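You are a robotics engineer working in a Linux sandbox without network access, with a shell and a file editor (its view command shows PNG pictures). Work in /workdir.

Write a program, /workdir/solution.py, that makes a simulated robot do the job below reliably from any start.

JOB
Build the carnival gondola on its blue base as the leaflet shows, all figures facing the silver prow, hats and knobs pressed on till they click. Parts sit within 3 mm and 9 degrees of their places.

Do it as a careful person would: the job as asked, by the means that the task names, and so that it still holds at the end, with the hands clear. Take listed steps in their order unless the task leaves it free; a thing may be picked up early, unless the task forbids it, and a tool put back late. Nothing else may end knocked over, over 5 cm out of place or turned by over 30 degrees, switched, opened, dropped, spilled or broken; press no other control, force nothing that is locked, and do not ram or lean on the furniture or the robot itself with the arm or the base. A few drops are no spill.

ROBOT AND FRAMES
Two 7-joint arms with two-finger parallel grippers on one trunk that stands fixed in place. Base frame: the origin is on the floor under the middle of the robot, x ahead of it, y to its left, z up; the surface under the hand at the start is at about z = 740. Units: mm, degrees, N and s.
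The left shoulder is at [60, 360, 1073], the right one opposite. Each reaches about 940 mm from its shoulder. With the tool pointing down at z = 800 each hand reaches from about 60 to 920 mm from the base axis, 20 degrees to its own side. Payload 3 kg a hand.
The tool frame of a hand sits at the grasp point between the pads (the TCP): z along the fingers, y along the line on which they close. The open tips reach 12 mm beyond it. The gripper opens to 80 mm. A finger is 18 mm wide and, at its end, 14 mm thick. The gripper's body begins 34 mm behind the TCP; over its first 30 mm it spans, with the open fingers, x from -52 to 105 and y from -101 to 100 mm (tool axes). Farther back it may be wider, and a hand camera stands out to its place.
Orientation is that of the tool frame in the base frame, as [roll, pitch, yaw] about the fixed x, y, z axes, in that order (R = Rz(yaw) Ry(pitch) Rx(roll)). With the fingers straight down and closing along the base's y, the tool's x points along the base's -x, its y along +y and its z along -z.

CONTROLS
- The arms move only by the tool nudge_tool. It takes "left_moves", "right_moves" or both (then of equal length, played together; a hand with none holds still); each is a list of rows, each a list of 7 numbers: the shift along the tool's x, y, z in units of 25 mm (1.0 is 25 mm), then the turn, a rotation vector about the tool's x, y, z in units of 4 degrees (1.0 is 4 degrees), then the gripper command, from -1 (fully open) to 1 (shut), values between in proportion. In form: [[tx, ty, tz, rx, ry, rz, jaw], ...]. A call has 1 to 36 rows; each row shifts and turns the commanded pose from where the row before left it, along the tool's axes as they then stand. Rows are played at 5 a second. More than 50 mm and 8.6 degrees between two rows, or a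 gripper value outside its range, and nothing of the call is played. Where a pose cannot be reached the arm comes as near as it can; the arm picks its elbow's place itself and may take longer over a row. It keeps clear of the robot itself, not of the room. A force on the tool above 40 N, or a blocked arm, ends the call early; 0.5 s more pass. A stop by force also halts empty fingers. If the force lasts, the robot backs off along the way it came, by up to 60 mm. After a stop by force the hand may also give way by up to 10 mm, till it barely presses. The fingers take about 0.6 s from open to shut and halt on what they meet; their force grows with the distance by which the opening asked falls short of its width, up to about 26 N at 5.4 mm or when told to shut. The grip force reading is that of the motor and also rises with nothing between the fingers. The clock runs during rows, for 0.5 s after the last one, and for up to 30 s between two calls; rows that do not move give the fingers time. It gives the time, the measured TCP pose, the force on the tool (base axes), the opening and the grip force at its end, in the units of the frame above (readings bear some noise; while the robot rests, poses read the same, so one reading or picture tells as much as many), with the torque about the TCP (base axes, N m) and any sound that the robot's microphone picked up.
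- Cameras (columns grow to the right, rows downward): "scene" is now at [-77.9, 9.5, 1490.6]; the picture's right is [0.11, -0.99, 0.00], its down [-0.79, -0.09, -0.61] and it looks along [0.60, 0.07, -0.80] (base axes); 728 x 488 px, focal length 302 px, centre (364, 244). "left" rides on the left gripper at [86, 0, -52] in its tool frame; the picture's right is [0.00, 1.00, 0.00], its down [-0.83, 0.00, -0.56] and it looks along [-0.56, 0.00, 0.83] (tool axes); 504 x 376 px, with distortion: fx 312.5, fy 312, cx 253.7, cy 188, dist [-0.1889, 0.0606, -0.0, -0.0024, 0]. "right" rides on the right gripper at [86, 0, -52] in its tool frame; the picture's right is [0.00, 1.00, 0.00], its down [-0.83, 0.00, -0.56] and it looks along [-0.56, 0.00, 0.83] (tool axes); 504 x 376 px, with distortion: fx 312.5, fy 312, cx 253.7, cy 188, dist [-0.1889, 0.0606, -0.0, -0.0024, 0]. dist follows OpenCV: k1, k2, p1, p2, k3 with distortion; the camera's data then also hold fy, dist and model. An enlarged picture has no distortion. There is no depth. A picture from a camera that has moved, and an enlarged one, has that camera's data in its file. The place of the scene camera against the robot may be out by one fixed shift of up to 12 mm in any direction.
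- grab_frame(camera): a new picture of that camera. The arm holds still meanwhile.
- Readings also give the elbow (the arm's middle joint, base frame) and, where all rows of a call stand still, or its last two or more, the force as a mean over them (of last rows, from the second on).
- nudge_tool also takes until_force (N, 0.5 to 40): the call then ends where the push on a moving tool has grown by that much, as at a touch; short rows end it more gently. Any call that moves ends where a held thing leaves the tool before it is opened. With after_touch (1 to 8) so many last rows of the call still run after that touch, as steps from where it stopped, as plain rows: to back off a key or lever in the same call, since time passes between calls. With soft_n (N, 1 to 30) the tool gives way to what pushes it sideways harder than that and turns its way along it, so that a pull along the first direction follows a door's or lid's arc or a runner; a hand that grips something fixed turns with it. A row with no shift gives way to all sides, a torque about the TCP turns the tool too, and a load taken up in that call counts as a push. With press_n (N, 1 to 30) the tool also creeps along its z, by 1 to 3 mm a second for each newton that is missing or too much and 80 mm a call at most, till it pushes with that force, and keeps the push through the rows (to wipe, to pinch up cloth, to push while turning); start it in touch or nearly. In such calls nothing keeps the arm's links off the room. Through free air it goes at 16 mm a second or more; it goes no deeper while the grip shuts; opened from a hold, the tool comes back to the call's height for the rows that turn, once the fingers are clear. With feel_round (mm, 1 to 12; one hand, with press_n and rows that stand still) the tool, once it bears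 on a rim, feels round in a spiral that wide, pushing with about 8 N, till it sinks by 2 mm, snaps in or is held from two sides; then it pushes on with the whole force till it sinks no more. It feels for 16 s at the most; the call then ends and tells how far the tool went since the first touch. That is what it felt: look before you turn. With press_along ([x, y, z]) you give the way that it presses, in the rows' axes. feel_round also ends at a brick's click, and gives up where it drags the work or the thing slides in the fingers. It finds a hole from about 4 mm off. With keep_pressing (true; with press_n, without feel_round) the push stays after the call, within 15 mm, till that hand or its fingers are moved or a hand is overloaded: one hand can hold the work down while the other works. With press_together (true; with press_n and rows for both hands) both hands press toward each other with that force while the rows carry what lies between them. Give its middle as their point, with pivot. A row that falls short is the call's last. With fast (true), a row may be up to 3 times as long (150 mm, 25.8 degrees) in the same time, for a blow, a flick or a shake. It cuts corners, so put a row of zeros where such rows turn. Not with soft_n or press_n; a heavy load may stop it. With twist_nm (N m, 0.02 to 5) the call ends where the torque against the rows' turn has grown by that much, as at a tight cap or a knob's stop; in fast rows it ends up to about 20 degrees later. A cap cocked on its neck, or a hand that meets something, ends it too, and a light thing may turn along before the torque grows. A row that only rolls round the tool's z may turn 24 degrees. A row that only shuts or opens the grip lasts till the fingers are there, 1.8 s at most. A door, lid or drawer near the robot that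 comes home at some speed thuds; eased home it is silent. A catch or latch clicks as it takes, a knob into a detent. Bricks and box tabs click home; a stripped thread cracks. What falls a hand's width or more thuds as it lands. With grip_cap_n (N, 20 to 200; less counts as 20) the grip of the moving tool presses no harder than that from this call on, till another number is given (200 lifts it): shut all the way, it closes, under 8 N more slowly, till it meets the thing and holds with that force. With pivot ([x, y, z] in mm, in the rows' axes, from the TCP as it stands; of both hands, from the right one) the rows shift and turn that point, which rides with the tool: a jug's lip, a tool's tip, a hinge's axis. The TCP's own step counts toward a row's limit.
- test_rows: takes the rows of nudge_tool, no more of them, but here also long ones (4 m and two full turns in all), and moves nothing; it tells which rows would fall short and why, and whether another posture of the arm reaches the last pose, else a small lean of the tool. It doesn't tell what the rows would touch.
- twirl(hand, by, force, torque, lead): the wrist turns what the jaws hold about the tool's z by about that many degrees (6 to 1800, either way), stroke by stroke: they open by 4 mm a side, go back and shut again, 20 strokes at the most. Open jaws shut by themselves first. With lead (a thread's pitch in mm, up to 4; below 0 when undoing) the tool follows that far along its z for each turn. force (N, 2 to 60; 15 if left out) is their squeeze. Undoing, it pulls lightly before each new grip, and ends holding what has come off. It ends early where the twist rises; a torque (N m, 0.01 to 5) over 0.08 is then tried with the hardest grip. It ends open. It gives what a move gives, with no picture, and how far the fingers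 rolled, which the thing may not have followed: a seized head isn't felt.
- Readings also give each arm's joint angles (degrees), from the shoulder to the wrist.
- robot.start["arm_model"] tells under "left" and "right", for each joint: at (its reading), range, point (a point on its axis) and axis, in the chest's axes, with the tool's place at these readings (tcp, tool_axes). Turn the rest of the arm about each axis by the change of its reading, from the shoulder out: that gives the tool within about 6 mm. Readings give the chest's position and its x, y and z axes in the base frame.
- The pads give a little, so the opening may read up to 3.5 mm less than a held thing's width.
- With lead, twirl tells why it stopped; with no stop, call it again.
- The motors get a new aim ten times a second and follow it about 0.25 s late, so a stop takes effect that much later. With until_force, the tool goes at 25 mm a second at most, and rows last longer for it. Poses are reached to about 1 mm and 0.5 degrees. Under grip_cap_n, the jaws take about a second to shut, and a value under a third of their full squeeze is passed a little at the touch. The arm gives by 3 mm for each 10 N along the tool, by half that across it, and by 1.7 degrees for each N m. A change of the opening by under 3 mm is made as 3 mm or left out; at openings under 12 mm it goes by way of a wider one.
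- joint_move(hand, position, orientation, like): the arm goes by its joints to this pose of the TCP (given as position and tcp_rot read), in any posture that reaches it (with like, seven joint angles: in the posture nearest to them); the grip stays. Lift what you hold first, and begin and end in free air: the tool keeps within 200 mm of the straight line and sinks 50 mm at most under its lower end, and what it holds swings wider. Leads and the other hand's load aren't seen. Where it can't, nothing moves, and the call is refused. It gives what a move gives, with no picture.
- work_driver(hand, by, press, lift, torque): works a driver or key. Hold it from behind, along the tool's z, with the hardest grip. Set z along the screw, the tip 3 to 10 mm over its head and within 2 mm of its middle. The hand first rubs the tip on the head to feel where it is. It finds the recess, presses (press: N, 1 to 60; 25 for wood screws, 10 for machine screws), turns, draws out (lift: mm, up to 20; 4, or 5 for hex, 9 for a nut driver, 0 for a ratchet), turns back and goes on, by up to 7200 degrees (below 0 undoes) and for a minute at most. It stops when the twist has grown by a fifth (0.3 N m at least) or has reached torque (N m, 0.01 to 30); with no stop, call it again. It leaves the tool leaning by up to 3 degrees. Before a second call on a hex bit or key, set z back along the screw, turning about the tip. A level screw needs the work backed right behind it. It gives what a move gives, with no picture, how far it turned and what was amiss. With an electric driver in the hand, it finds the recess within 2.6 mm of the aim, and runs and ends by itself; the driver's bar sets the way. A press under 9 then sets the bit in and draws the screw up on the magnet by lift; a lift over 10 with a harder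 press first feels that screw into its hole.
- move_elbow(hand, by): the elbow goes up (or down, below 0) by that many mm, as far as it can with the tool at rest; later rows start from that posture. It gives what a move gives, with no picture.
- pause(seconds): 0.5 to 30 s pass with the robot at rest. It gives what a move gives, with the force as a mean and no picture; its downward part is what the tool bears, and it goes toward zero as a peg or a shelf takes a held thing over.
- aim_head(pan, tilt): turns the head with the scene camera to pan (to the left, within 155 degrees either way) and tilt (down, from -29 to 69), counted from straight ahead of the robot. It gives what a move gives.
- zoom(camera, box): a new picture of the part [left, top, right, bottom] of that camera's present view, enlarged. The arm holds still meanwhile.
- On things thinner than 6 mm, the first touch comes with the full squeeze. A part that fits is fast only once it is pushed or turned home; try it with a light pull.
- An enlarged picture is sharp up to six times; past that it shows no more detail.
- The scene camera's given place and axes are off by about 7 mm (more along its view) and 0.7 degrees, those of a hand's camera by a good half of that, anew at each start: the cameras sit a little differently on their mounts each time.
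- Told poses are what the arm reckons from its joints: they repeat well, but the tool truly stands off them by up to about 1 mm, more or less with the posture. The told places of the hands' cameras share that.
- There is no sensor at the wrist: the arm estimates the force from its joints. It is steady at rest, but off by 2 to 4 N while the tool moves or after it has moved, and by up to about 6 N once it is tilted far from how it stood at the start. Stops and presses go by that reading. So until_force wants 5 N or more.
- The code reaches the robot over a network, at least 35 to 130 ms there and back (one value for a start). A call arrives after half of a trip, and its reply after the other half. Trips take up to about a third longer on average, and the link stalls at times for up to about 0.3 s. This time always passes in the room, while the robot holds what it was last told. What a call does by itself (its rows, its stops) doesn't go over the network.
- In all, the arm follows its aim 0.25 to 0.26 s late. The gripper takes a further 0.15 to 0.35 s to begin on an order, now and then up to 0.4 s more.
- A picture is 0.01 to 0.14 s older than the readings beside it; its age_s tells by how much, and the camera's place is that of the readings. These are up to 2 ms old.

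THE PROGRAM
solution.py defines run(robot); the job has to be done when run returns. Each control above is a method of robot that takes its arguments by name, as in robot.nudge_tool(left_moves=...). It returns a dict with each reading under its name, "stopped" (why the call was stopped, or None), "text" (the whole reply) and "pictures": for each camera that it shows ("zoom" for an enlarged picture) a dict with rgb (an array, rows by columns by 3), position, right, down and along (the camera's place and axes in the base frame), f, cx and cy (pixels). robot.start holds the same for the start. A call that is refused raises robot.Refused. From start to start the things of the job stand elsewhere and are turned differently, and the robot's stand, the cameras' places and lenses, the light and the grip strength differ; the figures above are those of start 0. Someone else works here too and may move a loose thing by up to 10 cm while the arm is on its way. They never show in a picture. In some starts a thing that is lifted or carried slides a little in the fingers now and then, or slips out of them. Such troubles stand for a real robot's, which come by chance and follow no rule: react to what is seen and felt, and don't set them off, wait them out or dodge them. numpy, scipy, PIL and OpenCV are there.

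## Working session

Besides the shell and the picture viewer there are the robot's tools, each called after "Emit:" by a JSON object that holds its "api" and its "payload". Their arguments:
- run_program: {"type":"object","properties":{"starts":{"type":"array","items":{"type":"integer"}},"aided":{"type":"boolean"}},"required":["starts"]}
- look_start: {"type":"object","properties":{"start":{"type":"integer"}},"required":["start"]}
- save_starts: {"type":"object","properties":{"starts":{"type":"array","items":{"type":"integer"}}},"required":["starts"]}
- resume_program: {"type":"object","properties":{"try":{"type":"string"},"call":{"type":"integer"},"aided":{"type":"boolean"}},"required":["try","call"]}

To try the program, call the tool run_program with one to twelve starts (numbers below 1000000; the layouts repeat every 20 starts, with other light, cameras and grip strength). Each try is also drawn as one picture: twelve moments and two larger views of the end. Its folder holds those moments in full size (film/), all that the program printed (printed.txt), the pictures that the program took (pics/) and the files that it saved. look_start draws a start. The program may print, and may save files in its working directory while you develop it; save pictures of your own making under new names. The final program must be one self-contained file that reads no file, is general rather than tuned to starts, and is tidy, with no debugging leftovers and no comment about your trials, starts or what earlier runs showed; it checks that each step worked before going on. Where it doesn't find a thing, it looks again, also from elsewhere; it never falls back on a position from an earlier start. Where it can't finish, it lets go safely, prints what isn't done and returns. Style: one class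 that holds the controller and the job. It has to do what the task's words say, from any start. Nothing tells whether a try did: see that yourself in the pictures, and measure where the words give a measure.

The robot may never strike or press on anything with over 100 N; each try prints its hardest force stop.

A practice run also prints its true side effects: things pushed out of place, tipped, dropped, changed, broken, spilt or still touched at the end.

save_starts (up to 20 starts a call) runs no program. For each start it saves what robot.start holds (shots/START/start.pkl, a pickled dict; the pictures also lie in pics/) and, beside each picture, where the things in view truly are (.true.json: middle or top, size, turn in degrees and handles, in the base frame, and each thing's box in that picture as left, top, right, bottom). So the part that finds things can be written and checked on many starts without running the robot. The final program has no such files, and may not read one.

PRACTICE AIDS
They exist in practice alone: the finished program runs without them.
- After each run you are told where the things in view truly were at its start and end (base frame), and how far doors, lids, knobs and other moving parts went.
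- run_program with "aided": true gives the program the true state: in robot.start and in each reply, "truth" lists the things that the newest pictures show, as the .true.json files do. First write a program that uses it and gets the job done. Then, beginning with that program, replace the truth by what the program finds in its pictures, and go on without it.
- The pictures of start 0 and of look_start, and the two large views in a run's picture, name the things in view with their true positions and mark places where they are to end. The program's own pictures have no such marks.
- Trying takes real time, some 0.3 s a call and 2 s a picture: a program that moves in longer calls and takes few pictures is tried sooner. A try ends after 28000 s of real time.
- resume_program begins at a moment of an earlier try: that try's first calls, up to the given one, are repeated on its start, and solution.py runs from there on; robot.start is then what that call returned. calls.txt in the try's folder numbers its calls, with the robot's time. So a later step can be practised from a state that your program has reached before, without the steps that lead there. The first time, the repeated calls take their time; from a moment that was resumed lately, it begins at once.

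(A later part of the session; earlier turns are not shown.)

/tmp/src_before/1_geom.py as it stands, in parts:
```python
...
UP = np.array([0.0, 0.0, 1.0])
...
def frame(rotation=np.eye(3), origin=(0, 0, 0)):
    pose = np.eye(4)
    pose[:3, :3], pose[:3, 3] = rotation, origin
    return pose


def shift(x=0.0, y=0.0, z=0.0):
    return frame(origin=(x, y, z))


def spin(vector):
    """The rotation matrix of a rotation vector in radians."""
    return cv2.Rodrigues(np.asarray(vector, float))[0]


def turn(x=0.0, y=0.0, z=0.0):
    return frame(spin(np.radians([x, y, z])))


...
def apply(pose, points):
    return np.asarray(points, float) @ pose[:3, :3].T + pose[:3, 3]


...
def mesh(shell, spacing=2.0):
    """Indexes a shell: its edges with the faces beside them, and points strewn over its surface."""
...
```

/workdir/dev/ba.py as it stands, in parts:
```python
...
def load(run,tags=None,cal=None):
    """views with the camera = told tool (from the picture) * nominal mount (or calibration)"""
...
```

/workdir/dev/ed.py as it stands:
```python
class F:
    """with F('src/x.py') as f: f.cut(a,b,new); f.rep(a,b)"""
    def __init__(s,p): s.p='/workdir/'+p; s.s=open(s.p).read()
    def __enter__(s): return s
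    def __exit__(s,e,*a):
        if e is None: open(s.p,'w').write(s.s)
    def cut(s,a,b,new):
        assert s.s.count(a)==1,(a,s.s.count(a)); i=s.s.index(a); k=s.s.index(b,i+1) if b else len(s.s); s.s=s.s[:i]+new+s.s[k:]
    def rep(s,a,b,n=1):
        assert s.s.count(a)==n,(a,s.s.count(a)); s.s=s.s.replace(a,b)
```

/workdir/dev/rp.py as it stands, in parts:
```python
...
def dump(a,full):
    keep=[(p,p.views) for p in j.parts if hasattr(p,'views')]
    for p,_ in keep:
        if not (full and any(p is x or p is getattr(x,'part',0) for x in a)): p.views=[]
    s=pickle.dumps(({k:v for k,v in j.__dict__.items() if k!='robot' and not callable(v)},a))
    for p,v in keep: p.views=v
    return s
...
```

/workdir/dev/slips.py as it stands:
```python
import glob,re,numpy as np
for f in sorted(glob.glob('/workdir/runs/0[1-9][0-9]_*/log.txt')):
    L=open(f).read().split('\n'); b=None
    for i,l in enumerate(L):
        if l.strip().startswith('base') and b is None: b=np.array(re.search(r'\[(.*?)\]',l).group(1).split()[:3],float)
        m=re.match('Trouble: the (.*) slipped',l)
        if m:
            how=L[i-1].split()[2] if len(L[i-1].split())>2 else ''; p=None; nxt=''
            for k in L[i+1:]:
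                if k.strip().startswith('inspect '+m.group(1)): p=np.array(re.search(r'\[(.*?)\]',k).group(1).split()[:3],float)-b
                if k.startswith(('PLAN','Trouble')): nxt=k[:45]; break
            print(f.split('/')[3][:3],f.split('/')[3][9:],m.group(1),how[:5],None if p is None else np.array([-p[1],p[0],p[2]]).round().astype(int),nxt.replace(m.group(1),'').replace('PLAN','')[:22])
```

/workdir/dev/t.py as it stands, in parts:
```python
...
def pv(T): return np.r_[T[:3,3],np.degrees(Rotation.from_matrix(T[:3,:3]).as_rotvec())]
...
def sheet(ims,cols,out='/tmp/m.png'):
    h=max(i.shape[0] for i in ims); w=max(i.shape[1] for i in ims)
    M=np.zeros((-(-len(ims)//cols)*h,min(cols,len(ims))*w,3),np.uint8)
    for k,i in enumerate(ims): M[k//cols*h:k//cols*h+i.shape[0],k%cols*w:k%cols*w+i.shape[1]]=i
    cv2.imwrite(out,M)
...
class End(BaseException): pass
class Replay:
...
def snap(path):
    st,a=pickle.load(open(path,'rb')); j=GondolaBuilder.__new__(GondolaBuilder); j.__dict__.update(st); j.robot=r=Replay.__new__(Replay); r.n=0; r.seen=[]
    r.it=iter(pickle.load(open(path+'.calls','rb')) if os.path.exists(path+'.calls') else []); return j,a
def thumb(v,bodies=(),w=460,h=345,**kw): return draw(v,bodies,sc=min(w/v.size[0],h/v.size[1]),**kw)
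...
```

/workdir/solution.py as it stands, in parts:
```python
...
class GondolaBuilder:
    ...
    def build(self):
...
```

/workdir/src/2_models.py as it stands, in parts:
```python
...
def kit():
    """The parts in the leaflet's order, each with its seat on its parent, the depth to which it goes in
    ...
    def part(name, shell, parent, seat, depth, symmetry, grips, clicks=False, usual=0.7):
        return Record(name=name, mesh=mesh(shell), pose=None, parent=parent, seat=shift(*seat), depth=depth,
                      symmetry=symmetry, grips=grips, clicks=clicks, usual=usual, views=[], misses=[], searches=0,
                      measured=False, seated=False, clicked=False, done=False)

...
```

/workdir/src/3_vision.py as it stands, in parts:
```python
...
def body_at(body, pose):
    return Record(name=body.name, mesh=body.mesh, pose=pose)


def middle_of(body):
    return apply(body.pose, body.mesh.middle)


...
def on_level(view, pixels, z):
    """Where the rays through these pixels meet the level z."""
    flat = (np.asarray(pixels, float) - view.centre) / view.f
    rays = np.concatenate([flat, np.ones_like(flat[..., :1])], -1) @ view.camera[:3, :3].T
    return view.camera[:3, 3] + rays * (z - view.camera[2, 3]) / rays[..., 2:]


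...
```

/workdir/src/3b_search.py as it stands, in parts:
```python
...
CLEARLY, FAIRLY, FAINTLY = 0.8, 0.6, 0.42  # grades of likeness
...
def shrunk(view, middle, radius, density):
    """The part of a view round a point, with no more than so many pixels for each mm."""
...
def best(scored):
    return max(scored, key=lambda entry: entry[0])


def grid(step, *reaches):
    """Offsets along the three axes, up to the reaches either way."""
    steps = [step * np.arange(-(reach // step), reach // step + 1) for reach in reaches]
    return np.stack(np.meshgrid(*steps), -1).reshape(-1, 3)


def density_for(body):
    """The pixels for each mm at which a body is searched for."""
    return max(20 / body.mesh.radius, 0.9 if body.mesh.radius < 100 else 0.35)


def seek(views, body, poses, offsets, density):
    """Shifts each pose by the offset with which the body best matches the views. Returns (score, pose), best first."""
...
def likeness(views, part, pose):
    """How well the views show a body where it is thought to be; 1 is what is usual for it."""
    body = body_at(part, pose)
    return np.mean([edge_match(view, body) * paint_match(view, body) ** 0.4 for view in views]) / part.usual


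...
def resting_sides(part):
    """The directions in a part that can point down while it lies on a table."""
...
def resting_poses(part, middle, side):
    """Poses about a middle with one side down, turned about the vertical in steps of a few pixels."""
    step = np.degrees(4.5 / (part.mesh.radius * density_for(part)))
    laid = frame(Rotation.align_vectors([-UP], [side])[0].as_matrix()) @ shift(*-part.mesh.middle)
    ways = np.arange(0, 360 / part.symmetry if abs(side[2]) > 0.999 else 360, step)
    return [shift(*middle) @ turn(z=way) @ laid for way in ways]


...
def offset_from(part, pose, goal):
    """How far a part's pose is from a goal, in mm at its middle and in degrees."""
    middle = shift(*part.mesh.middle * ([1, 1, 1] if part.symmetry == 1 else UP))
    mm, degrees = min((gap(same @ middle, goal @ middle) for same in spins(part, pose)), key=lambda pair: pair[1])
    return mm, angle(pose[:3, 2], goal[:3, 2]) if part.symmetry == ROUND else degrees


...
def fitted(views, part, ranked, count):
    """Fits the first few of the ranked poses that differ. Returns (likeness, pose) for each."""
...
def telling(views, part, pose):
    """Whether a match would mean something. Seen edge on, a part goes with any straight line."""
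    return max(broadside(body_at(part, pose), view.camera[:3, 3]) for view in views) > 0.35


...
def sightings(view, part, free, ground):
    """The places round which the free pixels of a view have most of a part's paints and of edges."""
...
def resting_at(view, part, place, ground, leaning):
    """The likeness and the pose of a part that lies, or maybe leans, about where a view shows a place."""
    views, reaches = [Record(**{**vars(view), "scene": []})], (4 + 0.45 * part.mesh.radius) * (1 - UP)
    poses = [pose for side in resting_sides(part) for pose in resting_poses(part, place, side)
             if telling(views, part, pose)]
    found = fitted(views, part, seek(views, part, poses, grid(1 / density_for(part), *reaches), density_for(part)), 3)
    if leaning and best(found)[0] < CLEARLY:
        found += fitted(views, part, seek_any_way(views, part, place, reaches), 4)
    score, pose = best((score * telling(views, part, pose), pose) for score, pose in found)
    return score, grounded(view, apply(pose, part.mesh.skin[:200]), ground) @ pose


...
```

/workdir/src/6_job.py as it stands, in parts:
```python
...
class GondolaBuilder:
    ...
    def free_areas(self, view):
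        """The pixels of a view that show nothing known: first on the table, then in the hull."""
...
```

```bash
cd /workdir && python dev/slips.py; sed -n 118,133p runs/030_start213/log.txt | cut -c1-200;  sed -n 200,225p runs/030_start213/log.txt | cut -c1-200
```

```text
017 40 lantern joint [127 170 -21]   haul right 4.9 56 68
017 43 gentleman nudge [214 156 -15]   haul right 2.78 71 7
017 43 gentleman joint [ 99 -93  -5]   haul left 2.52 38 38
017 43 blue pole nudge [346 -65 -11]   direct left 0.01 31 
017 43 second knob nudge [333 -39 -11]   haul right 2.28 34 3
017 43 second knob nudge [ 114 -194   -9]   direct right 3.19 34
021 40 gentleman nudge [30 -7 15]   direct left 3.39 43 
021 52 gentleman joint [-219  -25   -4]   upright right 5.1 25
022 61 gondolier joint [-81 -80  -5]   upright left 4.84 30
022 61 gondolier joint [ -92 -291  -15]   upright right 4.83 2
022 61 straw hat joint [-174 -115  -16]   direct left 0.09 35 
022 61 second knob joint None  lantern haul left 2.0
022 61 second knob joint [-243  -24   -9]   haul left 3.11 36 36
025 101 second knob nudge [-340  -10   -9]   direct right 3.65 34
025 101 second knob nudge [-336  -11   -9]   direct left 3.26 34 
026 115 first knob nudge [297   5  -9]   direct right 3.83 27
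026 118 gondolier joint [-254  -82   -5]   haul left 1.74 40 40
026 118 red pole joint [251   9 -11]   haul right 2.84 32 3
026 118 blue pole nudge [344 -65 -13]   direct right 0.01 31
026 132 gentleman nudge [ 19 -16  28]   upright right 4.12 4
026 132 gentleman nudge [29 -7 20]   direct left 2.94 43 
026 132 straw hat nudge [-314  152  -27]   direct left 0.11 35 
027 119 black hat joint [-61 117 -15] Trouble: there is no w
027 139 lantern joint [273 -40 -29] Trouble: the  is not t
027 142 hull joint [   2 -135  -16]   direct right 0.01 70
028 119 gentleman joint [-204  -23   -4]   upright left 5.43 25
028 119 gentleman joint [  46 -192   -4]   upright right 4.22 3
028 119 black hat joint [-42 101 -16]   clear right 5.57 36 
028 119 black hat joint [ -80 -101   -6]   handover right 2.92 
030 210 gondolier joint [-492  128  -15]   upright left 4.68 37
030 210 gondolier nudge [-493  128  -15]   upright left 5.75 37
030 210 second knob nudge [ -78 -201  -16]   direct right 0.49 34
030 211 red pole joint [273  12 -11]   haul right 1.95 37 3
030 213 hull nudge [   1 -136  -16]   direct right 0.04 70
030 213 curl joint [43  1 16] Trouble: there is no w
030 214 gentleman joint None Trouble: stopped (left
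030 216 gondolier nudge [-215  -77   -4]   haul left 2.3 40 40 
PLAN gentleman direct left 0.03 37 37 tilts [0, 0] call 489
   pregrasp 0.99 [0.19 0.08 0.06]
   grip 15.5 17 [-0.24  0.19  0.54 -0.14  0.19 -0.24]
   size_up 0.90 [0.68 0.68 0.69 0.54] moved [-0.41  0.48 -0.1  -0.    0.38  0.8 ] drift [-0.04  0.32 -0.5 ] rel [-1.81  0.1  30.22  0.35  0.41  0.86] par [ 1.7   0.36 -0.2  -0.17 -0.    0.07]
   size_up 0.92 [0.71 0.69 0.66 0.57] moved [-0.05 -0.06  0.1  -0.2  -0.18 -0.04] drift [-0.61  1.32 -0.94] rel [ 0.09  0.04 17.41  0.01 -0.18  0.14] par [ 1.49  0.3  -0.1  -0.12 -0.08  0.14]
   # 516 nudge_tool ["stopped in row 16 (left hand): the force on the tool changed by as much as was asked; the commanded pose now lies on the row's line, as far along as the tool got"]
   in 9.2 [-0.36  0.29 -9.21 -0.04 -0.11 -0.14] [-1.2, 1.0, 0.0]
   size_up 0.88 [0.7  0.65 0.61 0.57] moved [-0.4  -0.07  0.02 -0.08  0.7   0.39] drift [-0.66  1.59 -0.4 ] rel [-0.79  0.33 25.34 -0.04  0.8   0.23] par [ 1.31  0.4   0.09 -0.14 -0.08  0.15]
   size_up 0.91 [0.71 0.7  0.66 0.61] moved [ 0.12  0.03  0.23  0.05 -0.07 -0.4 ] drift [-0.47  1.3  -0.54] rel [-0.29  0.38 16.9   0.06  0.   -0.63] par [ 1.47  0.6  -0.04 -0.2  -0.06  0.2 ]
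   # 526 nudge_tool ["stopped in row 13 (left hand): the force on the tool changed by as much as was asked; the commanded pose now lies on the row's line, as far along as the tool got"]
   in 9.09 [ 0.25 -0.03 -9.1  -0.05 -0.06  0.13] [0.3, 0.2, 0.4]
   size_up 0.93 [0.71 0.7  0.62 0.52] moved [ 0.24 -0.33 -0.32 -0.5  -0.33  0.56] drift [ 0.23  0.59 -0.32] rel [ 1.05 -0.   25.05 -0.52 -0.3   0.5 ] par [ 1.21  0.43  0.29 -0.11 -0.09  0.13]
   size_up 0.88 [0.72 0.65 0.66 0.56] moved [-1.54 -1.38 -1.7  -2.13  2.42 -0.9 ] drift [ 0.37  1.16 -0.79] rel [-1.48 -1.44 15.48 -2.14  2.63 -0.92] par [ 1.33  0.77  0.06 -0.12 -0.11  0.15]
   in -0.06 [0.37 0.41 0.1  0.07 0.31 0.07] [0.2, -0.1, 2.1]
   size_up 0.83 [0.65 0.63 0.7  0.58] moved [-0.14  0.48  0.14  0.3   0.28  0.35] drift [ 0.7   0.72 -0.31] rel [-0.44  0.64  0.31  0.3   0.32  0.37] par [ 1.63  0.61 -0.1  -0.12 -0.15  0.13]
   DONE gentleman 0.67 0.6 t 872.6
   press 12 False [ 0.54 -1.12  0.62  0.1  -0.1  -0.2 ] [-1.0, -0.2, 11.8]
   # 807 nudge_tool ['heard: snap']
   press 19 True [ 0.32 -1.94  2.12  0.3  -0.1  -0.1 ] [0.3, 0.1, 18.7]
   review second knob [0.9  0.87]
   review first knob [0.97 0.91]
   review oar [1.04 0.8 ]
   review black hat [0.85 0.7 ]
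   review straw hat [0.86 0.84]
   review lady [0.89 0.93]
   review lantern [0.75 0.83]
   review comb [0.92 0.88]
   inspect curl 2 1.09 [538.6  -63.38 781.44 -61.48 -65.61 -69.62] 
PLAN curl haul right 4.66 13 25 tilts [0, 0] call 829
   pregrasp 1.01 [-0.4   0.58  0.19]
   grip 3.6 5 [ 0.09 -0.38 -1.17  0.14  0.11 -0.15]
   # 848 nudge_tool ["stopped in row 15 (right hand): the force on the tool changed by as much as was asked; the commanded pose now lies on the row's line, as far along as the tool got"]
   inspect curl 2 1.1 [367.3  214.1  756.84  21.58 -80.47  24.85] 
PLAN curl direct right 4.06 24 30 tilts [60, 22] call 858
   pregrasp 1.18 [0.61 0.82 0.14]
   grip 4.0 4 [-0.56  0.42 -0.22 -0.01  0.13 -0.11]
   size_up 1.00 [0.75 0.72 0.74 0.81 0.74 0.71 0.72 0.72] moved [ 0.48 -0.42 -0.07 -0.04 -0.38 -0.17] drift [-2.92  0.9  -2.03] rel [ 0.78  0.58 33.66 -0.23 -0.14 -0.39] par [-0.25 -1.05 -0.18 -0.02 -
   size_up 1.01 [0.74 0.   0.76 0.81 0.83 0.81 0.71 0.71] moved [-0.13  0.15 -0.    0.24  0.21 -0.25] drift [-2.73  0.87 -1.73] rel [-0.41  0.19 20.93  0.22  0.09 -0.13] par [-0.16 -1.37 -0.25 -0.12 -
   in 0.33 [ 0.47  0.21 -0.53  0.25 -0.19  0.04] [-3.0, -1.7, 5.7]
   size_up 0.78 [0.54 0.   0.68 0.72 0.75 0.78 0.73 0.77] moved [ 0.85 -0.03  0.51  0.35  0.62  0.2 ] drift [-1.56  0.97 -0.99] rel [-0.12 -0.05  0.4   0.63  0.8  -0.14] par [ 0.81 -1.34 -0.14 -0.4  -
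   DONE curl 0.60 1.0 t 1423.3
The gondola is built.
```

```bash
cd /workdir && ls runs/030_start*/recog | tr '\n' ' '; cat dev/ev_rec.py | head -40; OMP_NUM_THREADS=1 python - <<'EOF'
exec(open('/workdir/dev/t.py').read())
K={p.name:p for p in kit()}
ims=[]
for f in sorted(glob.glob('runs/030_start201/recog/*hull*')):
    views,name,pose,reach,ground,r=pickle.load(open(f,'rb'))
    if np.linalg.norm(pose[:2,3]-[446,-120])>150: continue
    print(f,len(views),pv(pose),round(r[0],2),pv(r[1]))
    for v in views: v.packed=(v.rgb.tobytes(),v.rgb.shape)
    true=shift(446.4,-119.7,750.45)@turn(z=-90)
    print('  true likeness',[round(likeness([v],K['hull'],true),2) for v in views])
    if len(views)==3: ims+=[thumb(v,[body_at(K['hull'],pose)],w=640,h=480,n=2000) for v in views]
sheet(ims,3)
EOF
```

```text
runs/030_start201/recog: 000_hull.pkl 001_hull.pkl 002_oar.pkl 003_seat.pkl 004_blackhat.pkl 005_blackhat.pkl 006_firstknob.pkl 007_hull.pkl 008_hull.pkl 009_hull.pkl 010_hull.pkl 011_secondknob.pkl 012_secondknob.pkl 013_secondknob.pkl 014_secondknob.pkl 015_secondknob.pkl 016_hull.pkl 017_hull.pkl 018_hull.pkl 019_hull.pkl 020_firstknob.pkl 021_secondknob.pkl  runs/030_start210/recog: 000_firstknob.pkl 001_secondknob.pkl 002_gondolier.pkl 003_gondolier.pkl 004_firstknob.pkl  runs/030_start211/recog: 000_hull.pkl 001_firstknob.pkl 002_secondknob.pkl 003_redpole.pkl 004_redpole.pkl  runs/030_start212/recog: 000_gentleman.pkl 001_firstknob.pkl 002_secondknob.pkl 003_secondknob.pkl  runs/030_start213/recog: 000_firstknob.pkl 001_secondknob.pkl 002_curl.pkl 003_curl.pkl 004_curl.pkl 005_curl.pkl 006_curl.pkl 007_curl.pkl 008_curl.pkl 009_curl.pkl 010_curl.pkl  runs/030_start214/recog: 000_firstknob.pkl 001_secondknob.pkl  runs/030_start215/recog: 000_hull.pkl 001_seat.pkl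 002_firstknob.pkl 003_secondknob.pkl  runs/030_start216/recog: 000_firstknob.pkl 001_secondknob.pkl 002_secondknob.pkl 003_secondknob.pkl 004_gondolier.pkl 005_gondolier.pkl  runs/030_start217/recog: 000_firstknob.pkl 001_secondknob.pkl 002_hull.pkl 003_hull.pkl 004_firstknob.pkl 005_secondknob.pkl  runs/030_start218/recog: 000_firstknob.pkl 001_secondknob.pkl 002_secondknob.pkl exec(open('/workdir/dev/t.py').read())
from multiprocessing import Pool
cv2.setNumThreads(1)
P={p.name:p for p in kit()}
board=Record(name='board',mesh=mesh(board_shell(),20)); base=Record(name='base',mesh=mesh(base_shell(),20))
only=sys.argv[1:]
def one(k):
    D=data(k); board.pose=base.pose=D['base']; out=[]; rng=np.random.default_rng(k)
    for i,(t,vs,_) in enumerate(D['close']):
        b=P[TN[t['name']]]
        if only and b.name not in only: continue
        b.pose=shift(*t['centre']+rng.uniform(-8,8,3))@turn(*rng.uniform(-90,90,3))@shift(*-b.mesh.middle)
        vs=[mkview(v,[board,base]) for v in vs]; t0=time.time()
        s,b.pose=recognise(vs,b,14,relief([board,base],0,base.pose[2,3]-26.8))
        e=min(np.linalg.norm(apply(q,b.mesh.middle)-t['centre']) for q in spins(b,b.pose)); tilt=angle(b.pose[:3,2],UP); yaw=np.degrees(np.arctan2(b.pose[1,0],b.pose[0,0]))
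        per=360/b.symmetry; dy=(yaw-t['yaw']+per/2)%per-per/2 if t['tilt']<5 and b.symmetry<24 else 0
        out.append((k,i,b.name,s,e,tilt-t['tilt'],dy,time.time()-t0,b.pose,t['tilt']))
    return out
R=sum(Pool(2).map(one,range(20),1),[]); pickle.dump(R,open('/tmp/rec_res.pkl','wb'))
for n in P:
    r=np.array([x[3:8] for x in R if x[2]==n])
    if len(r): print('%-11s'%n,len(r),'score',np.percentile(r[:,0],[0,10,50]),'err',np.percentile(r[:,1],[50,100]),'tilt',np.percentile(abs(r[:,2]),[50,100]),'yaw',np.percentile(abs(r[:,3]),[50,100]),'t %.1f'%r[:,4].mean())
for x in R:
    if x[3]<.45 or x[4]>3 or abs(x[5])>4 or abs(x[6])>4: print(x[:3],np.array(x[3:7]),x[9])
runs/030_start201/recog/007_hull.pkl 2 [ 434.32 -170.38  766.17   58.74   54.15   95.76] 0.34 [ 443.97 -141.58  750.14   10.84    0.72   89.09]
  true likeness [np.float64(0.86), np.float64(0.9)]
runs/030_start201/recog/008_hull.pkl 3 [ 434.32 -170.38  766.17   58.74   54.15   95.76] 0.46 [ 455.19 -125.18  783.61 -111.46 -110.8    28.14]
  true likeness [np.float64(0.86), np.float64(0.9), np.float64(0.71)]
runs/030_start201/recog/018_hull.pkl 2 [ 431.46 -215.24  806.48  -64.37   48.05   56.11] 0.54 [ 453.56 -137.93  785.67 -113.58 -115.53   17.65]
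  true likeness [np.float64(1.1), np.float64(0.75)]
runs/030_start201/recog/019_hull.pkl 3 [ 431.46 -215.24  806.48  -64.37   48.05   56.11] 0.53 [ 446.48 -134.91  790.58 -127.34 -126.55   -3.76]
  true likeness [np.float64(1.1), np.float64(0.75), np.float64(0.98)]
```

View /tmp/m.png

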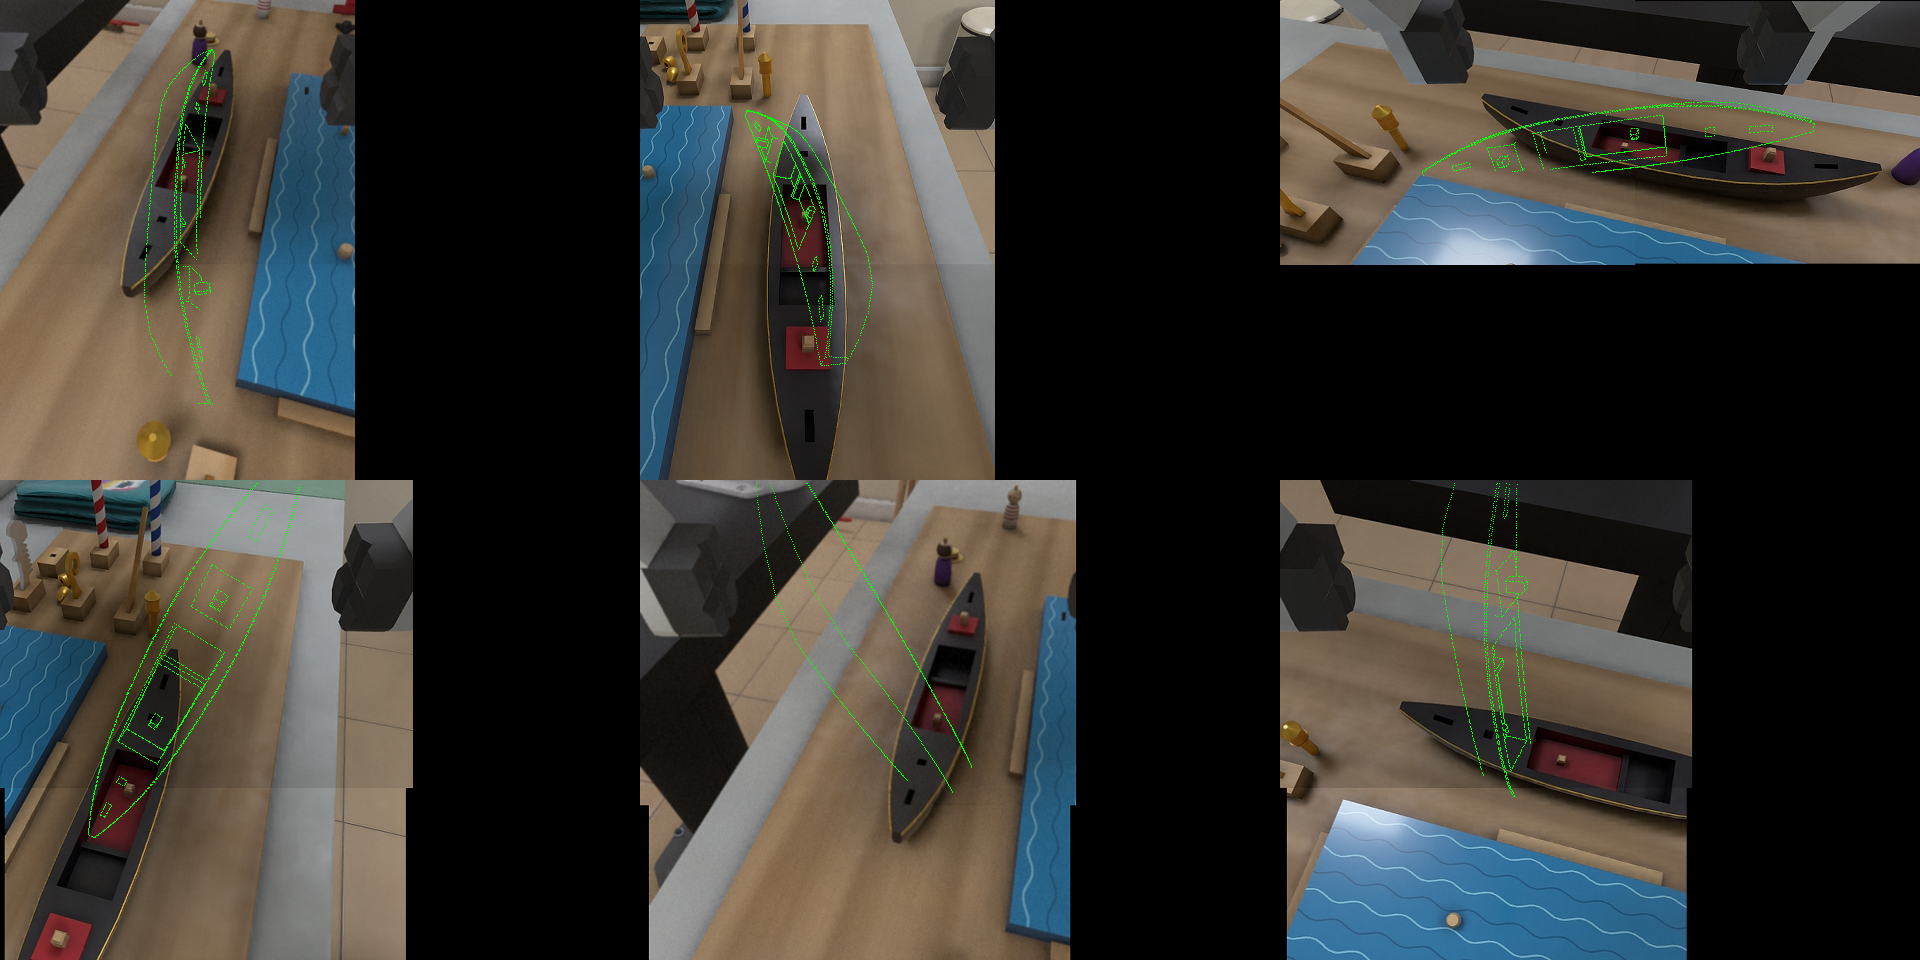

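```bash
cd /workdir && grep -h -c "" /dev/null; for f in runs/02[5-9]_*/log.txt runs/030_*/log.txt; do echo -n "${f:5:12} "; grep "spot hull" $f | sed 's/.*spot hull//' | tr '\n' ' ' | cut -c1-150; echo; done; cat > /tmp/snapspot.py <<'EOF'
import sys,os,pickle
os.environ['OMP_NUM_THREADS']='1'
exec(open('/workdir/dev/t.py').read())
os.makedirs('/workdir/dev/heads',exist_ok=True)
for run in sys.argv[1:]:
    os.chdir('/tmp')
    G={'__name__':'sol'}; exec(compile(open('/workdir/runs/%s/solution.py'%run).read(),'sol','exec'),G); G['SHOW']=lambda *a:None
    r=Replay(run); j=G['GondolaBuilder'](r)
    def spot(view,parts):
        pickle.dump(({k:v for k,v in j.__dict__.items() if k!='robot' and not callable(v)},(view,)),open('/workdir/dev/heads/%s.pkl'%run,'wb')); raise End('ok')
    j.spot=spot
    try: j.build()
    except End as e: print(run,e)
EOF
ls runs/*/rec.pkl | wc -l; ls runs/02[5-9]*/rec.pkl runs/030*/rec.pkl | tr '\n' ' '
```

```text
0
025_start101  [1.07] 

025_start106  [1.02] 

025_start107  [0.43 0.44 0.24 0.25 0.09] 

025_start108  [1.06] 

025_start109  [0.48 0.44 0.2  0.12 0.26] 

025_start110  [0.62 0.44 0.17 0.1 ] 

025_start63/  [1.] 

025_start65/  [0.46 0.44 0.18 0.26 0.5 ]  [0.04 0.46 0.44 0.24 0.23] 

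026_start114  [1.02] 

026_start115  [0.99] 

026_start116  [1.11] 

026_start117  [1.07] 

026_start118  [0.43 0.33 0.17 0.28 0.07] 

026_start119  [0.99] 

026_start120  [1.11] 

026_start131  [1.06] 

026_start132  [1.03] 

026_start133  [0.43 0.36 0.22 0.2  0.07] 

027_start116  [0.47 0.44 0.21 0.28 0.28] 

027_start119  [1.] 

027_start139  [1.06] 

027_start141  [1.06] 

027_start142  [1.1]  [0.05 1.11] 

027_start143  [1.05]  [0.05 1.01] 

027_start144  [0.51 0.35 0.2  0.25 0.1 ] 

028_start119  [0.97] 

028_start141  [1.06]  [0.05 0.63 0.39 0.42 0.22] 

028_start142  [0.46 0.42 0.16 0.07 0.26] 

028_start143  [1.04] 

028_start145  [1.07] 

028_start146  [1.08] 

030_start201  [0.43 0.43 0.2  0.23 0.59]  [0.06 0.43 0.43 0.24]  [0.   0.53 0.49 0.33]  [0.  0.4 0.4]  [0.03 0.39 0.04 0.42]  [0.04 0.49 0.44 0.68 0.31 0.43]  [0.0

030_start210  [0.42 0.37 0.26 0.11] 

030_start211  [1.02] 

030_start212  [1.] 

030_start213  [1.05]  [0.05 1.09] 

030_start214  [0.5  0.39 0.19 0.08 0.27] 

030_start215  [1.05] 

030_start216  [1.11] 

030_start217  [0.42 0.46 0.16 0.21 0.08]  [0.05 1.11] 

030_start218  [0.52 0.39 0.21 0.29 0.09] 

40
runs/028_start119/rec.pkl runs/028_start141/rec.pkl runs/028_start142/rec.pkl runs/028_start143/rec.pkl runs/028_start145/rec.pkl runs/028_start146/rec.pkl runs/030_start201/rec.pkl runs/030_start210/rec.pkl runs/030_start211/rec.pkl runs/030_start212/rec.pkl runs/030_start213/rec.pkl runs/030_start214/rec.pkl runs/030_start215/rec.pkl runs/030_start216/rec.pkl runs/030_start217/rec.pkl runs/030_start218/rec.pkl 
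```

```bash
cd /workdir && python /tmp/snapspot.py 030_start201 030_start210 030_start211 030_start212 030_start213 > /tmp/a.txt 2>&1 & cd /workdir && python /tmp/snapspot.py 030_start214 030_start215 030_start216 030_start217 030_start218 2>&1 | grep -v calib | grep -v base; wait; cat /tmp/a.txt | grep -v calib | grep -v base; ls -la dev/heads
```

```text
030_start214 ok
030_start215 ok
030_start216 ok
030_start217 ok
030_start218 ok
030_start201 ok
030_start210 ok
030_start211 ok
030_start212 ok
030_start213 ok
total 339556
drwxr-xr-x 2 agent agent     4096 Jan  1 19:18 .
drwxr-xr-x 3 agent agent     4096 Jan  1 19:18 ..
-rw-r--r-- 1 agent agent 33658699 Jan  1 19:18 030_start201.pkl
-rw-r--r-- 1 agent agent 33724420 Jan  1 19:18 030_start210.pkl
-rw-r--r-- 1 agent agent 33697469 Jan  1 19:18 030_start211.pkl
-rw-r--r-- 1 agent agent 33691368 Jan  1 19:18 030_start212.pkl
-rw-r--r-- 1 agent agent 33665783 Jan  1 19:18 030_start213.pkl
-rw-r--r-- 1 agent agent 33696407 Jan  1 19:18 030_start214.pkl
-rw-r--r-- 1 agent agent 33753403 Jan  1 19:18 030_start215.pkl
-rw-r--r-- 1 agent agent 44376864 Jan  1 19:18 030_start216.pkl
-rw-r--r-- 1 agent agent 33707441 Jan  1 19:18 030_start217.pkl
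-rw-r--r-- 1 agent agent 33702127 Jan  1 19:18 030_start218.pkl
```

```bash
cd /workdir && cat > /tmp/dbg.py <<'EOF'
exec(open('/workdir/dev/t.py').read())
TRUE={201:(446,-120,-90),210:(552,-52,-84),214:(496,-70,-90),217:(396,-20,-90),218:(496,-20,-90),211:(396,80,-90)}
for s,(x,y,w) in TRUE.items():
    j,(v,)=snap('dev/heads/030_start%d.pkl'%s); part=j.parts[0]
    view=shrunk(v,on_level(v,v.size/2,j.table),600,1.4); true=shift(x,y,750.5)@turn(z=w)
    place=next(sightings(view,part,j.free_areas(view)[0],j.ground(part)))
    views,reaches=[Record(**{**vars(view),"scene":[]})],(4+0.45*part.mesh.radius)*(1-UP)
    poses=[pose for side in resting_sides(part) for pose in resting_poses(part,place,side) if telling(views,part,pose)]
    ranked=seek(views,part,poses,grid(1/density_for(part),*reaches),density_for(part))
    print(s,place,len(poses),np.array(resting_sides(part)).round(2).tolist(),'true lik',round(likeness(views,part,true),2))
    for sc,p in ranked[:7]: print('   %.3f'%sc,pv(p),np.array(offset_from(part,p,true)))
    for sc,p in fitted(views,part,ranked,3): print('   fit %.2f'%sc,pv(p),np.array(offset_from(part,p,true)))
EOF
OMP_NUM_THREADS=1 python /tmp/dbg.py
```

```text
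201 [449.49 -92.48 760.96] 375 [[-0.0, -0.0, -1.0], [-0.01, 0.95, -0.31], [-0.01, -0.95, -0.31], [-0.0, 0.66, 0.75], [-0.0, -0.66, 0.75]] true lik 1.08
   0.570 [ 443.37 -117.15  754.27   57.07   53.84   74.82] [ 21.01 177.97]
   0.568 [ 438.26 -107.35  777.18  101.58  105.84   39.56] [ 18.37 179.18]
   0.560 [ 437.64 -116.03  754.27   55.29   56.78   78.86] [ 17.01 178.1 ]
   0.558 [ 435.5  -119.97  777.18   97.56  110.68   41.37] [ 11.72 177.48]
   0.557 [ 438.36 -137.07  777.18 -108.79   96.17  -35.95] [ 19.94 139.09]
   0.555 [ 437.65 -131.68  754.27  -55.17   56.98  -79.13] [20.58 71.93]
   0.555 [ 449.69 -114.72  777.18  105.4   100.88   37.71] [ 21.44 179.12]
   fit 0.43 [ 442.25 -119.28  753.01   51.42   54.37   71.39] [ 19.89 173.69]
   fit 0.42 [ 438.3  -103.96  778.1   105.58  109.47   35.57] [ 20.82 178.66]
   fit 0.41 [ 439.   -119.53  755.49   59.26   56.07   85.02] [ 16.95 171.76]
210 [ 562.73 -105.77  760.44] 375 [[-0.0, -0.0, -1.0], [-0.01, 0.95, -0.31], [-0.01, -0.95, -0.31], [-0.0, 0.66, 0.75], [-0.0, -0.66, 0.75]] true lik 0.6
   0.464 [551.6  -44.68 776.66  97.56 110.68  41.37] [ 20.02 179.58]
   0.461 [553.87 -53.9  753.75  53.4   59.71  82.88] [ 25.   179.02]
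   0.457 [579.46 -87.58 753.75  57.07  53.84  74.82] [ 61.38 173.11]
   0.457 [ 553.9  -102.71  753.75  -58.63   51.08  -71.03] [54.17 71.9 ]
   0.453 [ 560.36  -80.11  776.66 -112.22   91.02  -34.02] [ 35.49 139.07]
   0.452 [ 563.02  -84.64  776.66 -108.79   96.17  -35.95] [ 41.41 139.01]
   0.451 [588.02 -93.54 753.75 -55.17  56.98 -79.13] [71.5  72.34]
   fit 0.42 [551.15 -47.05 775.78  96.13 105.76  47.89] [ 19.67 177.95]
   fit 0.38 [551.39 -50.12 754.51  52.99  60.9   80.2 ] [ 23.12 178.77]
   fit 0.17 [582.39 -87.56 751.76  48.34  47.09  76.6 ] [ 62.19 171.19]
214 [500.86 -35.39 760.25] 375 [[-0.0, -0.0, -1.0], [-0.01, 0.95, -0.31], [-0.01, -0.95, -0.31], [-0.0, 0.66, 0.75], [-0.0, -0.66, 0.75]] true lik 0.62
   0.610 [498.2  -67.4  776.48 101.58 105.84  39.56] [ 20.33 179.18]
   0.602 [498.2  -66.2  776.48 105.4  100.88  37.71] [ 20.33 179.12]
   0.598 [489.01 -64.65 753.57  55.29  56.78  78.86] [ 18.84 178.1 ]
   0.587 [491.88 -65.78 753.57  57.07  53.84  74.82] [ 20.33 177.97]
   0.569 [ 498.2   -69.02  776.48 -101.32  106.16  -39.68] [ 20.09 139.02]
   0.565 [494.85 -97.81 753.57  53.4   59.71  82.88] [ 33.9  174.16]
   0.560 [491.87 -57.44 753.57 -55.17  56.98 -79.13] [23.27 71.93]
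   fit 0.50 [496.13 -63.16 775.76  98.49  92.94  31.26] [ 18.98 168.66]
   fit 0.43 [489.82 -68.63 753.45  57.09  52.85  87.43] [ 17.81 170.69]
   fit 0.46 [496.11 -69.69 775.63 -98.83 100.12 -43.26] [ 19.3  132.96]
217 [400.92  14.72 760.82] 375 [[-0.0, -0.0, -1.0], [-0.01, 0.95, -0.31], [-0.01, -0.95, -0.31], [-0.0, 0.66, 0.75], [-0.0, -0.66, 0.75]] true lik 0.95
   0.586 [394.78 -17.4  754.14  55.29  56.78  78.86] [ 22.46 178.1 ]
   0.580 [394.79 -12.81 754.14  57.07  53.84  74.82] [ 23.05 177.97]
   0.576 [384.07 -27.05 777.05  97.56 110.68  41.37] [ 12.53 177.48]
   0.563 [383.97 -40.15 777.05 101.58 105.84  39.56] [ 22.63 179.18]
   0.562 [400.92 -22.42 739.32   0.     0.   -87.81] [12.45  2.19]
   0.559 [391.92  -7.33 754.14 -55.17  56.98 -79.13] [23.08 71.93]
   0.553 [403.77 -28.14 739.32   0.     0.    92.35] [ 15.86 177.65]
   fit 0.40 [395.48 -13.87 751.98  49.98  48.63  82.79] [ 22.19 177.27]
   fit 0.42 [385.03 -32.93 783.06 101.03 114.22  40.79] [ 12.15 175.01]
   fit 0.41 [382.69 -39.51 776.59 100.11 103.13  33.82] [ 23.93 175.25]
218 [497.74  10.29 759.42] 375 [[-0.0, -0.0, -1.0], [-0.01, 0.95, -0.31], [-0.01, -0.95, -0.31], [-0.0, 0.66, 0.75], [-0.0, -0.66, 0.75]] true lik 0.56
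   0.629 [497.94 -16.   775.65 101.58 105.84  39.56] [ 20.89 179.18]
   0.593 [497.94 -14.8  775.65 105.4  100.88  37.71] [ 20.89 179.12]
   0.584 [488.76 -17.24 752.74  57.07  53.84  74.82] [ 18.3  177.97]
   0.576 [494.46 -27.54 752.74  55.29  56.78  78.86] [ 23.7 178.1]
   0.560 [ 495.09  -20.48  775.65 -101.32  106.16  -39.68] [ 18.25 139.02]
   0.560 [488.75  -6.04 752.74 -55.17  56.98 -79.13] [22.47 71.93]
   0.559 [506.32 -18.28 737.92   0.     0.   -87.81] [16.36  2.19]
   fit 0.52 [496.02 -13.46 775.61  99.25  95.47  34.54] [ 19.33 172.24]
   fit 0.41 [489.54 -15.   753.37  44.9   55.33  55.2 ] [ 17.18 157.76]
   fit 0.44 [493.86 -28.09 749.91  51.05  52.4   79.56] [ 23.44 179.3 ]
211 [397.45 113.68 761.67] 375 [[-0.0, -0.0, -1.0], [-0.01, 0.95, -0.31], [-0.01, -0.95, -0.31], [-0.0, 0.66, 0.75], [-0.0, -0.66, 0.75]] true lik 0.93
   0.569 [394.17  81.56 754.99  55.29  56.78  78.86] [ 21.39 178.1 ]
   0.567 [391.32  97.35 754.99 -55.17  56.98 -79.13] [25.06 71.93]
   0.565 [403.17  79.4  740.17   0.     0.   -87.81] [12.59  2.19]
   0.565 [403.17  62.25 740.17   0.     0.    92.35] [ 21.75 177.65]
   0.560 [383.46  77.63 777.9   97.56 110.68  41.37] [ 10.45 177.48]
   0.560 [389.08  87.39 777.9  101.58 105.84  39.56] [ 14.88 179.18]
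   0.552 [391.94  85.73 777.9  105.4  100.88  37.71] [ 15.27 179.12]
   fit 0.39 [395.42  86.38 753.03  52.58  47.3   87.82] [ 21.84 172.31]
   fit 0.42 [390.58  97.99 754.92 -60.93  56.29 -87.15] [24.88 74.48]
   fit 1.02 [398.53  80.34 747.27   0.8    1.01 -89.23] [4.14 1.39]
```

```bash
cd /workdir && cat > dev/ev_head.py <<'EOF'
"""spot() on the saved head views; compares with the first inspection in the run's log"""
exec(open('/workdir/dev/t.py').read())
import re,io,contextlib
from multiprocessing import Pool
cv2.setNumThreads(1)
def one(f):
    j,(v,)=snap(f); t=time.process_time(); log=open('/workdir/runs/%s/log.txt'%os.path.basename(f)[:-4]).read()
    buf=io.StringIO()
    with contextlib.redirect_stdout(buf): j.spot(v,j.parts)
    true={}
    for m in re.finditer(r'inspect (.*?) \d ([\d.]+) \[(.*?)\]',log):
        if float(m.group(2))>.8 and m.group(1) not in true:
            x=np.array(m.group(3).split(),float); true[m.group(1)]=frame(spin(np.radians(x[3:])),x[:3])
    out=os.path.basename(f)[4:-4]+' %.0fs '%(time.process_time()-t)
    for p in j.parts:
        if p.pose is None: out+=' %s:none'%p.name; continue
        e=min(np.linalg.norm(middle_of(p)-apply(T,p.mesh.middle)) for n,T in true.items() if n.split()[-1]==p.name.split()[-1])
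        if e>9 or p.name=='hull': out+=' %s:%.0f'%(p.name,e)
    return out+' | '+buf.getvalue().split('\n')[0]
for o in Pool(2).map(one,sorted(glob.glob('/workdir/dev/heads/*.pkl')),1): print(o)
EOF
export OMP_NUM_THREADS=1; python dev/ev_head.py; python - <<'EOF'
exec(open('dev/ed.py').read())
with F('src/3b_search.py') as f:
    f.rep('''    found = fitted(views, part, seek(views, part, poses, grid(1 / density_for(part), *reaches), density_for(part)), 3)
''','''    ranked = seek(views, part, poses, grid(1 / density_for(part), *reaches), density_for(part))
    found = fitted(views, part, ranked, 3)
    if best(found)[0] < CLEARLY:
        found += fitted(views, part, [(score, pose) for score, pose in ranked[3:] if pose[2, 2] > 0.99], 3)
''')
EOF
python dev/ev_head.py
```

```text
start201 24s  hull:529 seat:22 lantern:17 lady:10 black hat:710 second knob:none |    spot hull [0.43 0.43 0.2  0.23 0.59]
start210 50s  hull:19 lantern:36 |    spot hull [0.42 0.37 0.26 0.11]
start211 10s  hull:3 lantern:17 gondolier:15 lady:10 |    spot hull [1.02]
start212 14s  hull:3 lantern:17 |    spot hull [1.]
start213 16s  hull:3 lantern:17 lady:10 |    spot hull [1.05]
start214 21s  hull:15 lantern:19 lady:17 |    spot hull [0.5  0.39 0.19 0.08 0.27]
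start215 17s  hull:2 seat:15 lantern:18 |    spot hull [1.05]
start216 15s  hull:3 lantern:16 |    spot hull [1.11]
start217 19s  hull:41 lantern:34 lady:18 |    spot hull [0.42 0.46 0.16 0.21 0.08]
start218 21s  hull:17 lantern:18 |    spot hull [0.52 0.39 0.21 0.29 0.09]
start201 16s  hull:2 seat:22 lantern:17 lady:10 second knob:none |    spot hull [1.06]
start210 55s  hull:19 lantern:36 |    spot hull [0.42 0.37 0.26 0.11]
start211 11s  hull:3 lantern:18 gondolier:15 lady:10 |    spot hull [1.02]
start212 13s  hull:3 lantern:17 |    spot hull [1.]
start213 15s  hull:3 lantern:17 lady:10 |    spot hull [1.05]
start214 17s  hull:4 lantern:19 lady:17 |    spot hull [0.92]
start215 13s  hull:2 seat:16 lantern:18 |    spot hull [1.05]
start216 15s  hull:3 lantern:16 |    spot hull [1.11]
start217 13s  hull:2 lantern:34 lady:18 |    spot hull [1.06]
start218 16s  hull:2 lantern:18 |    spot hull [0.99]
```

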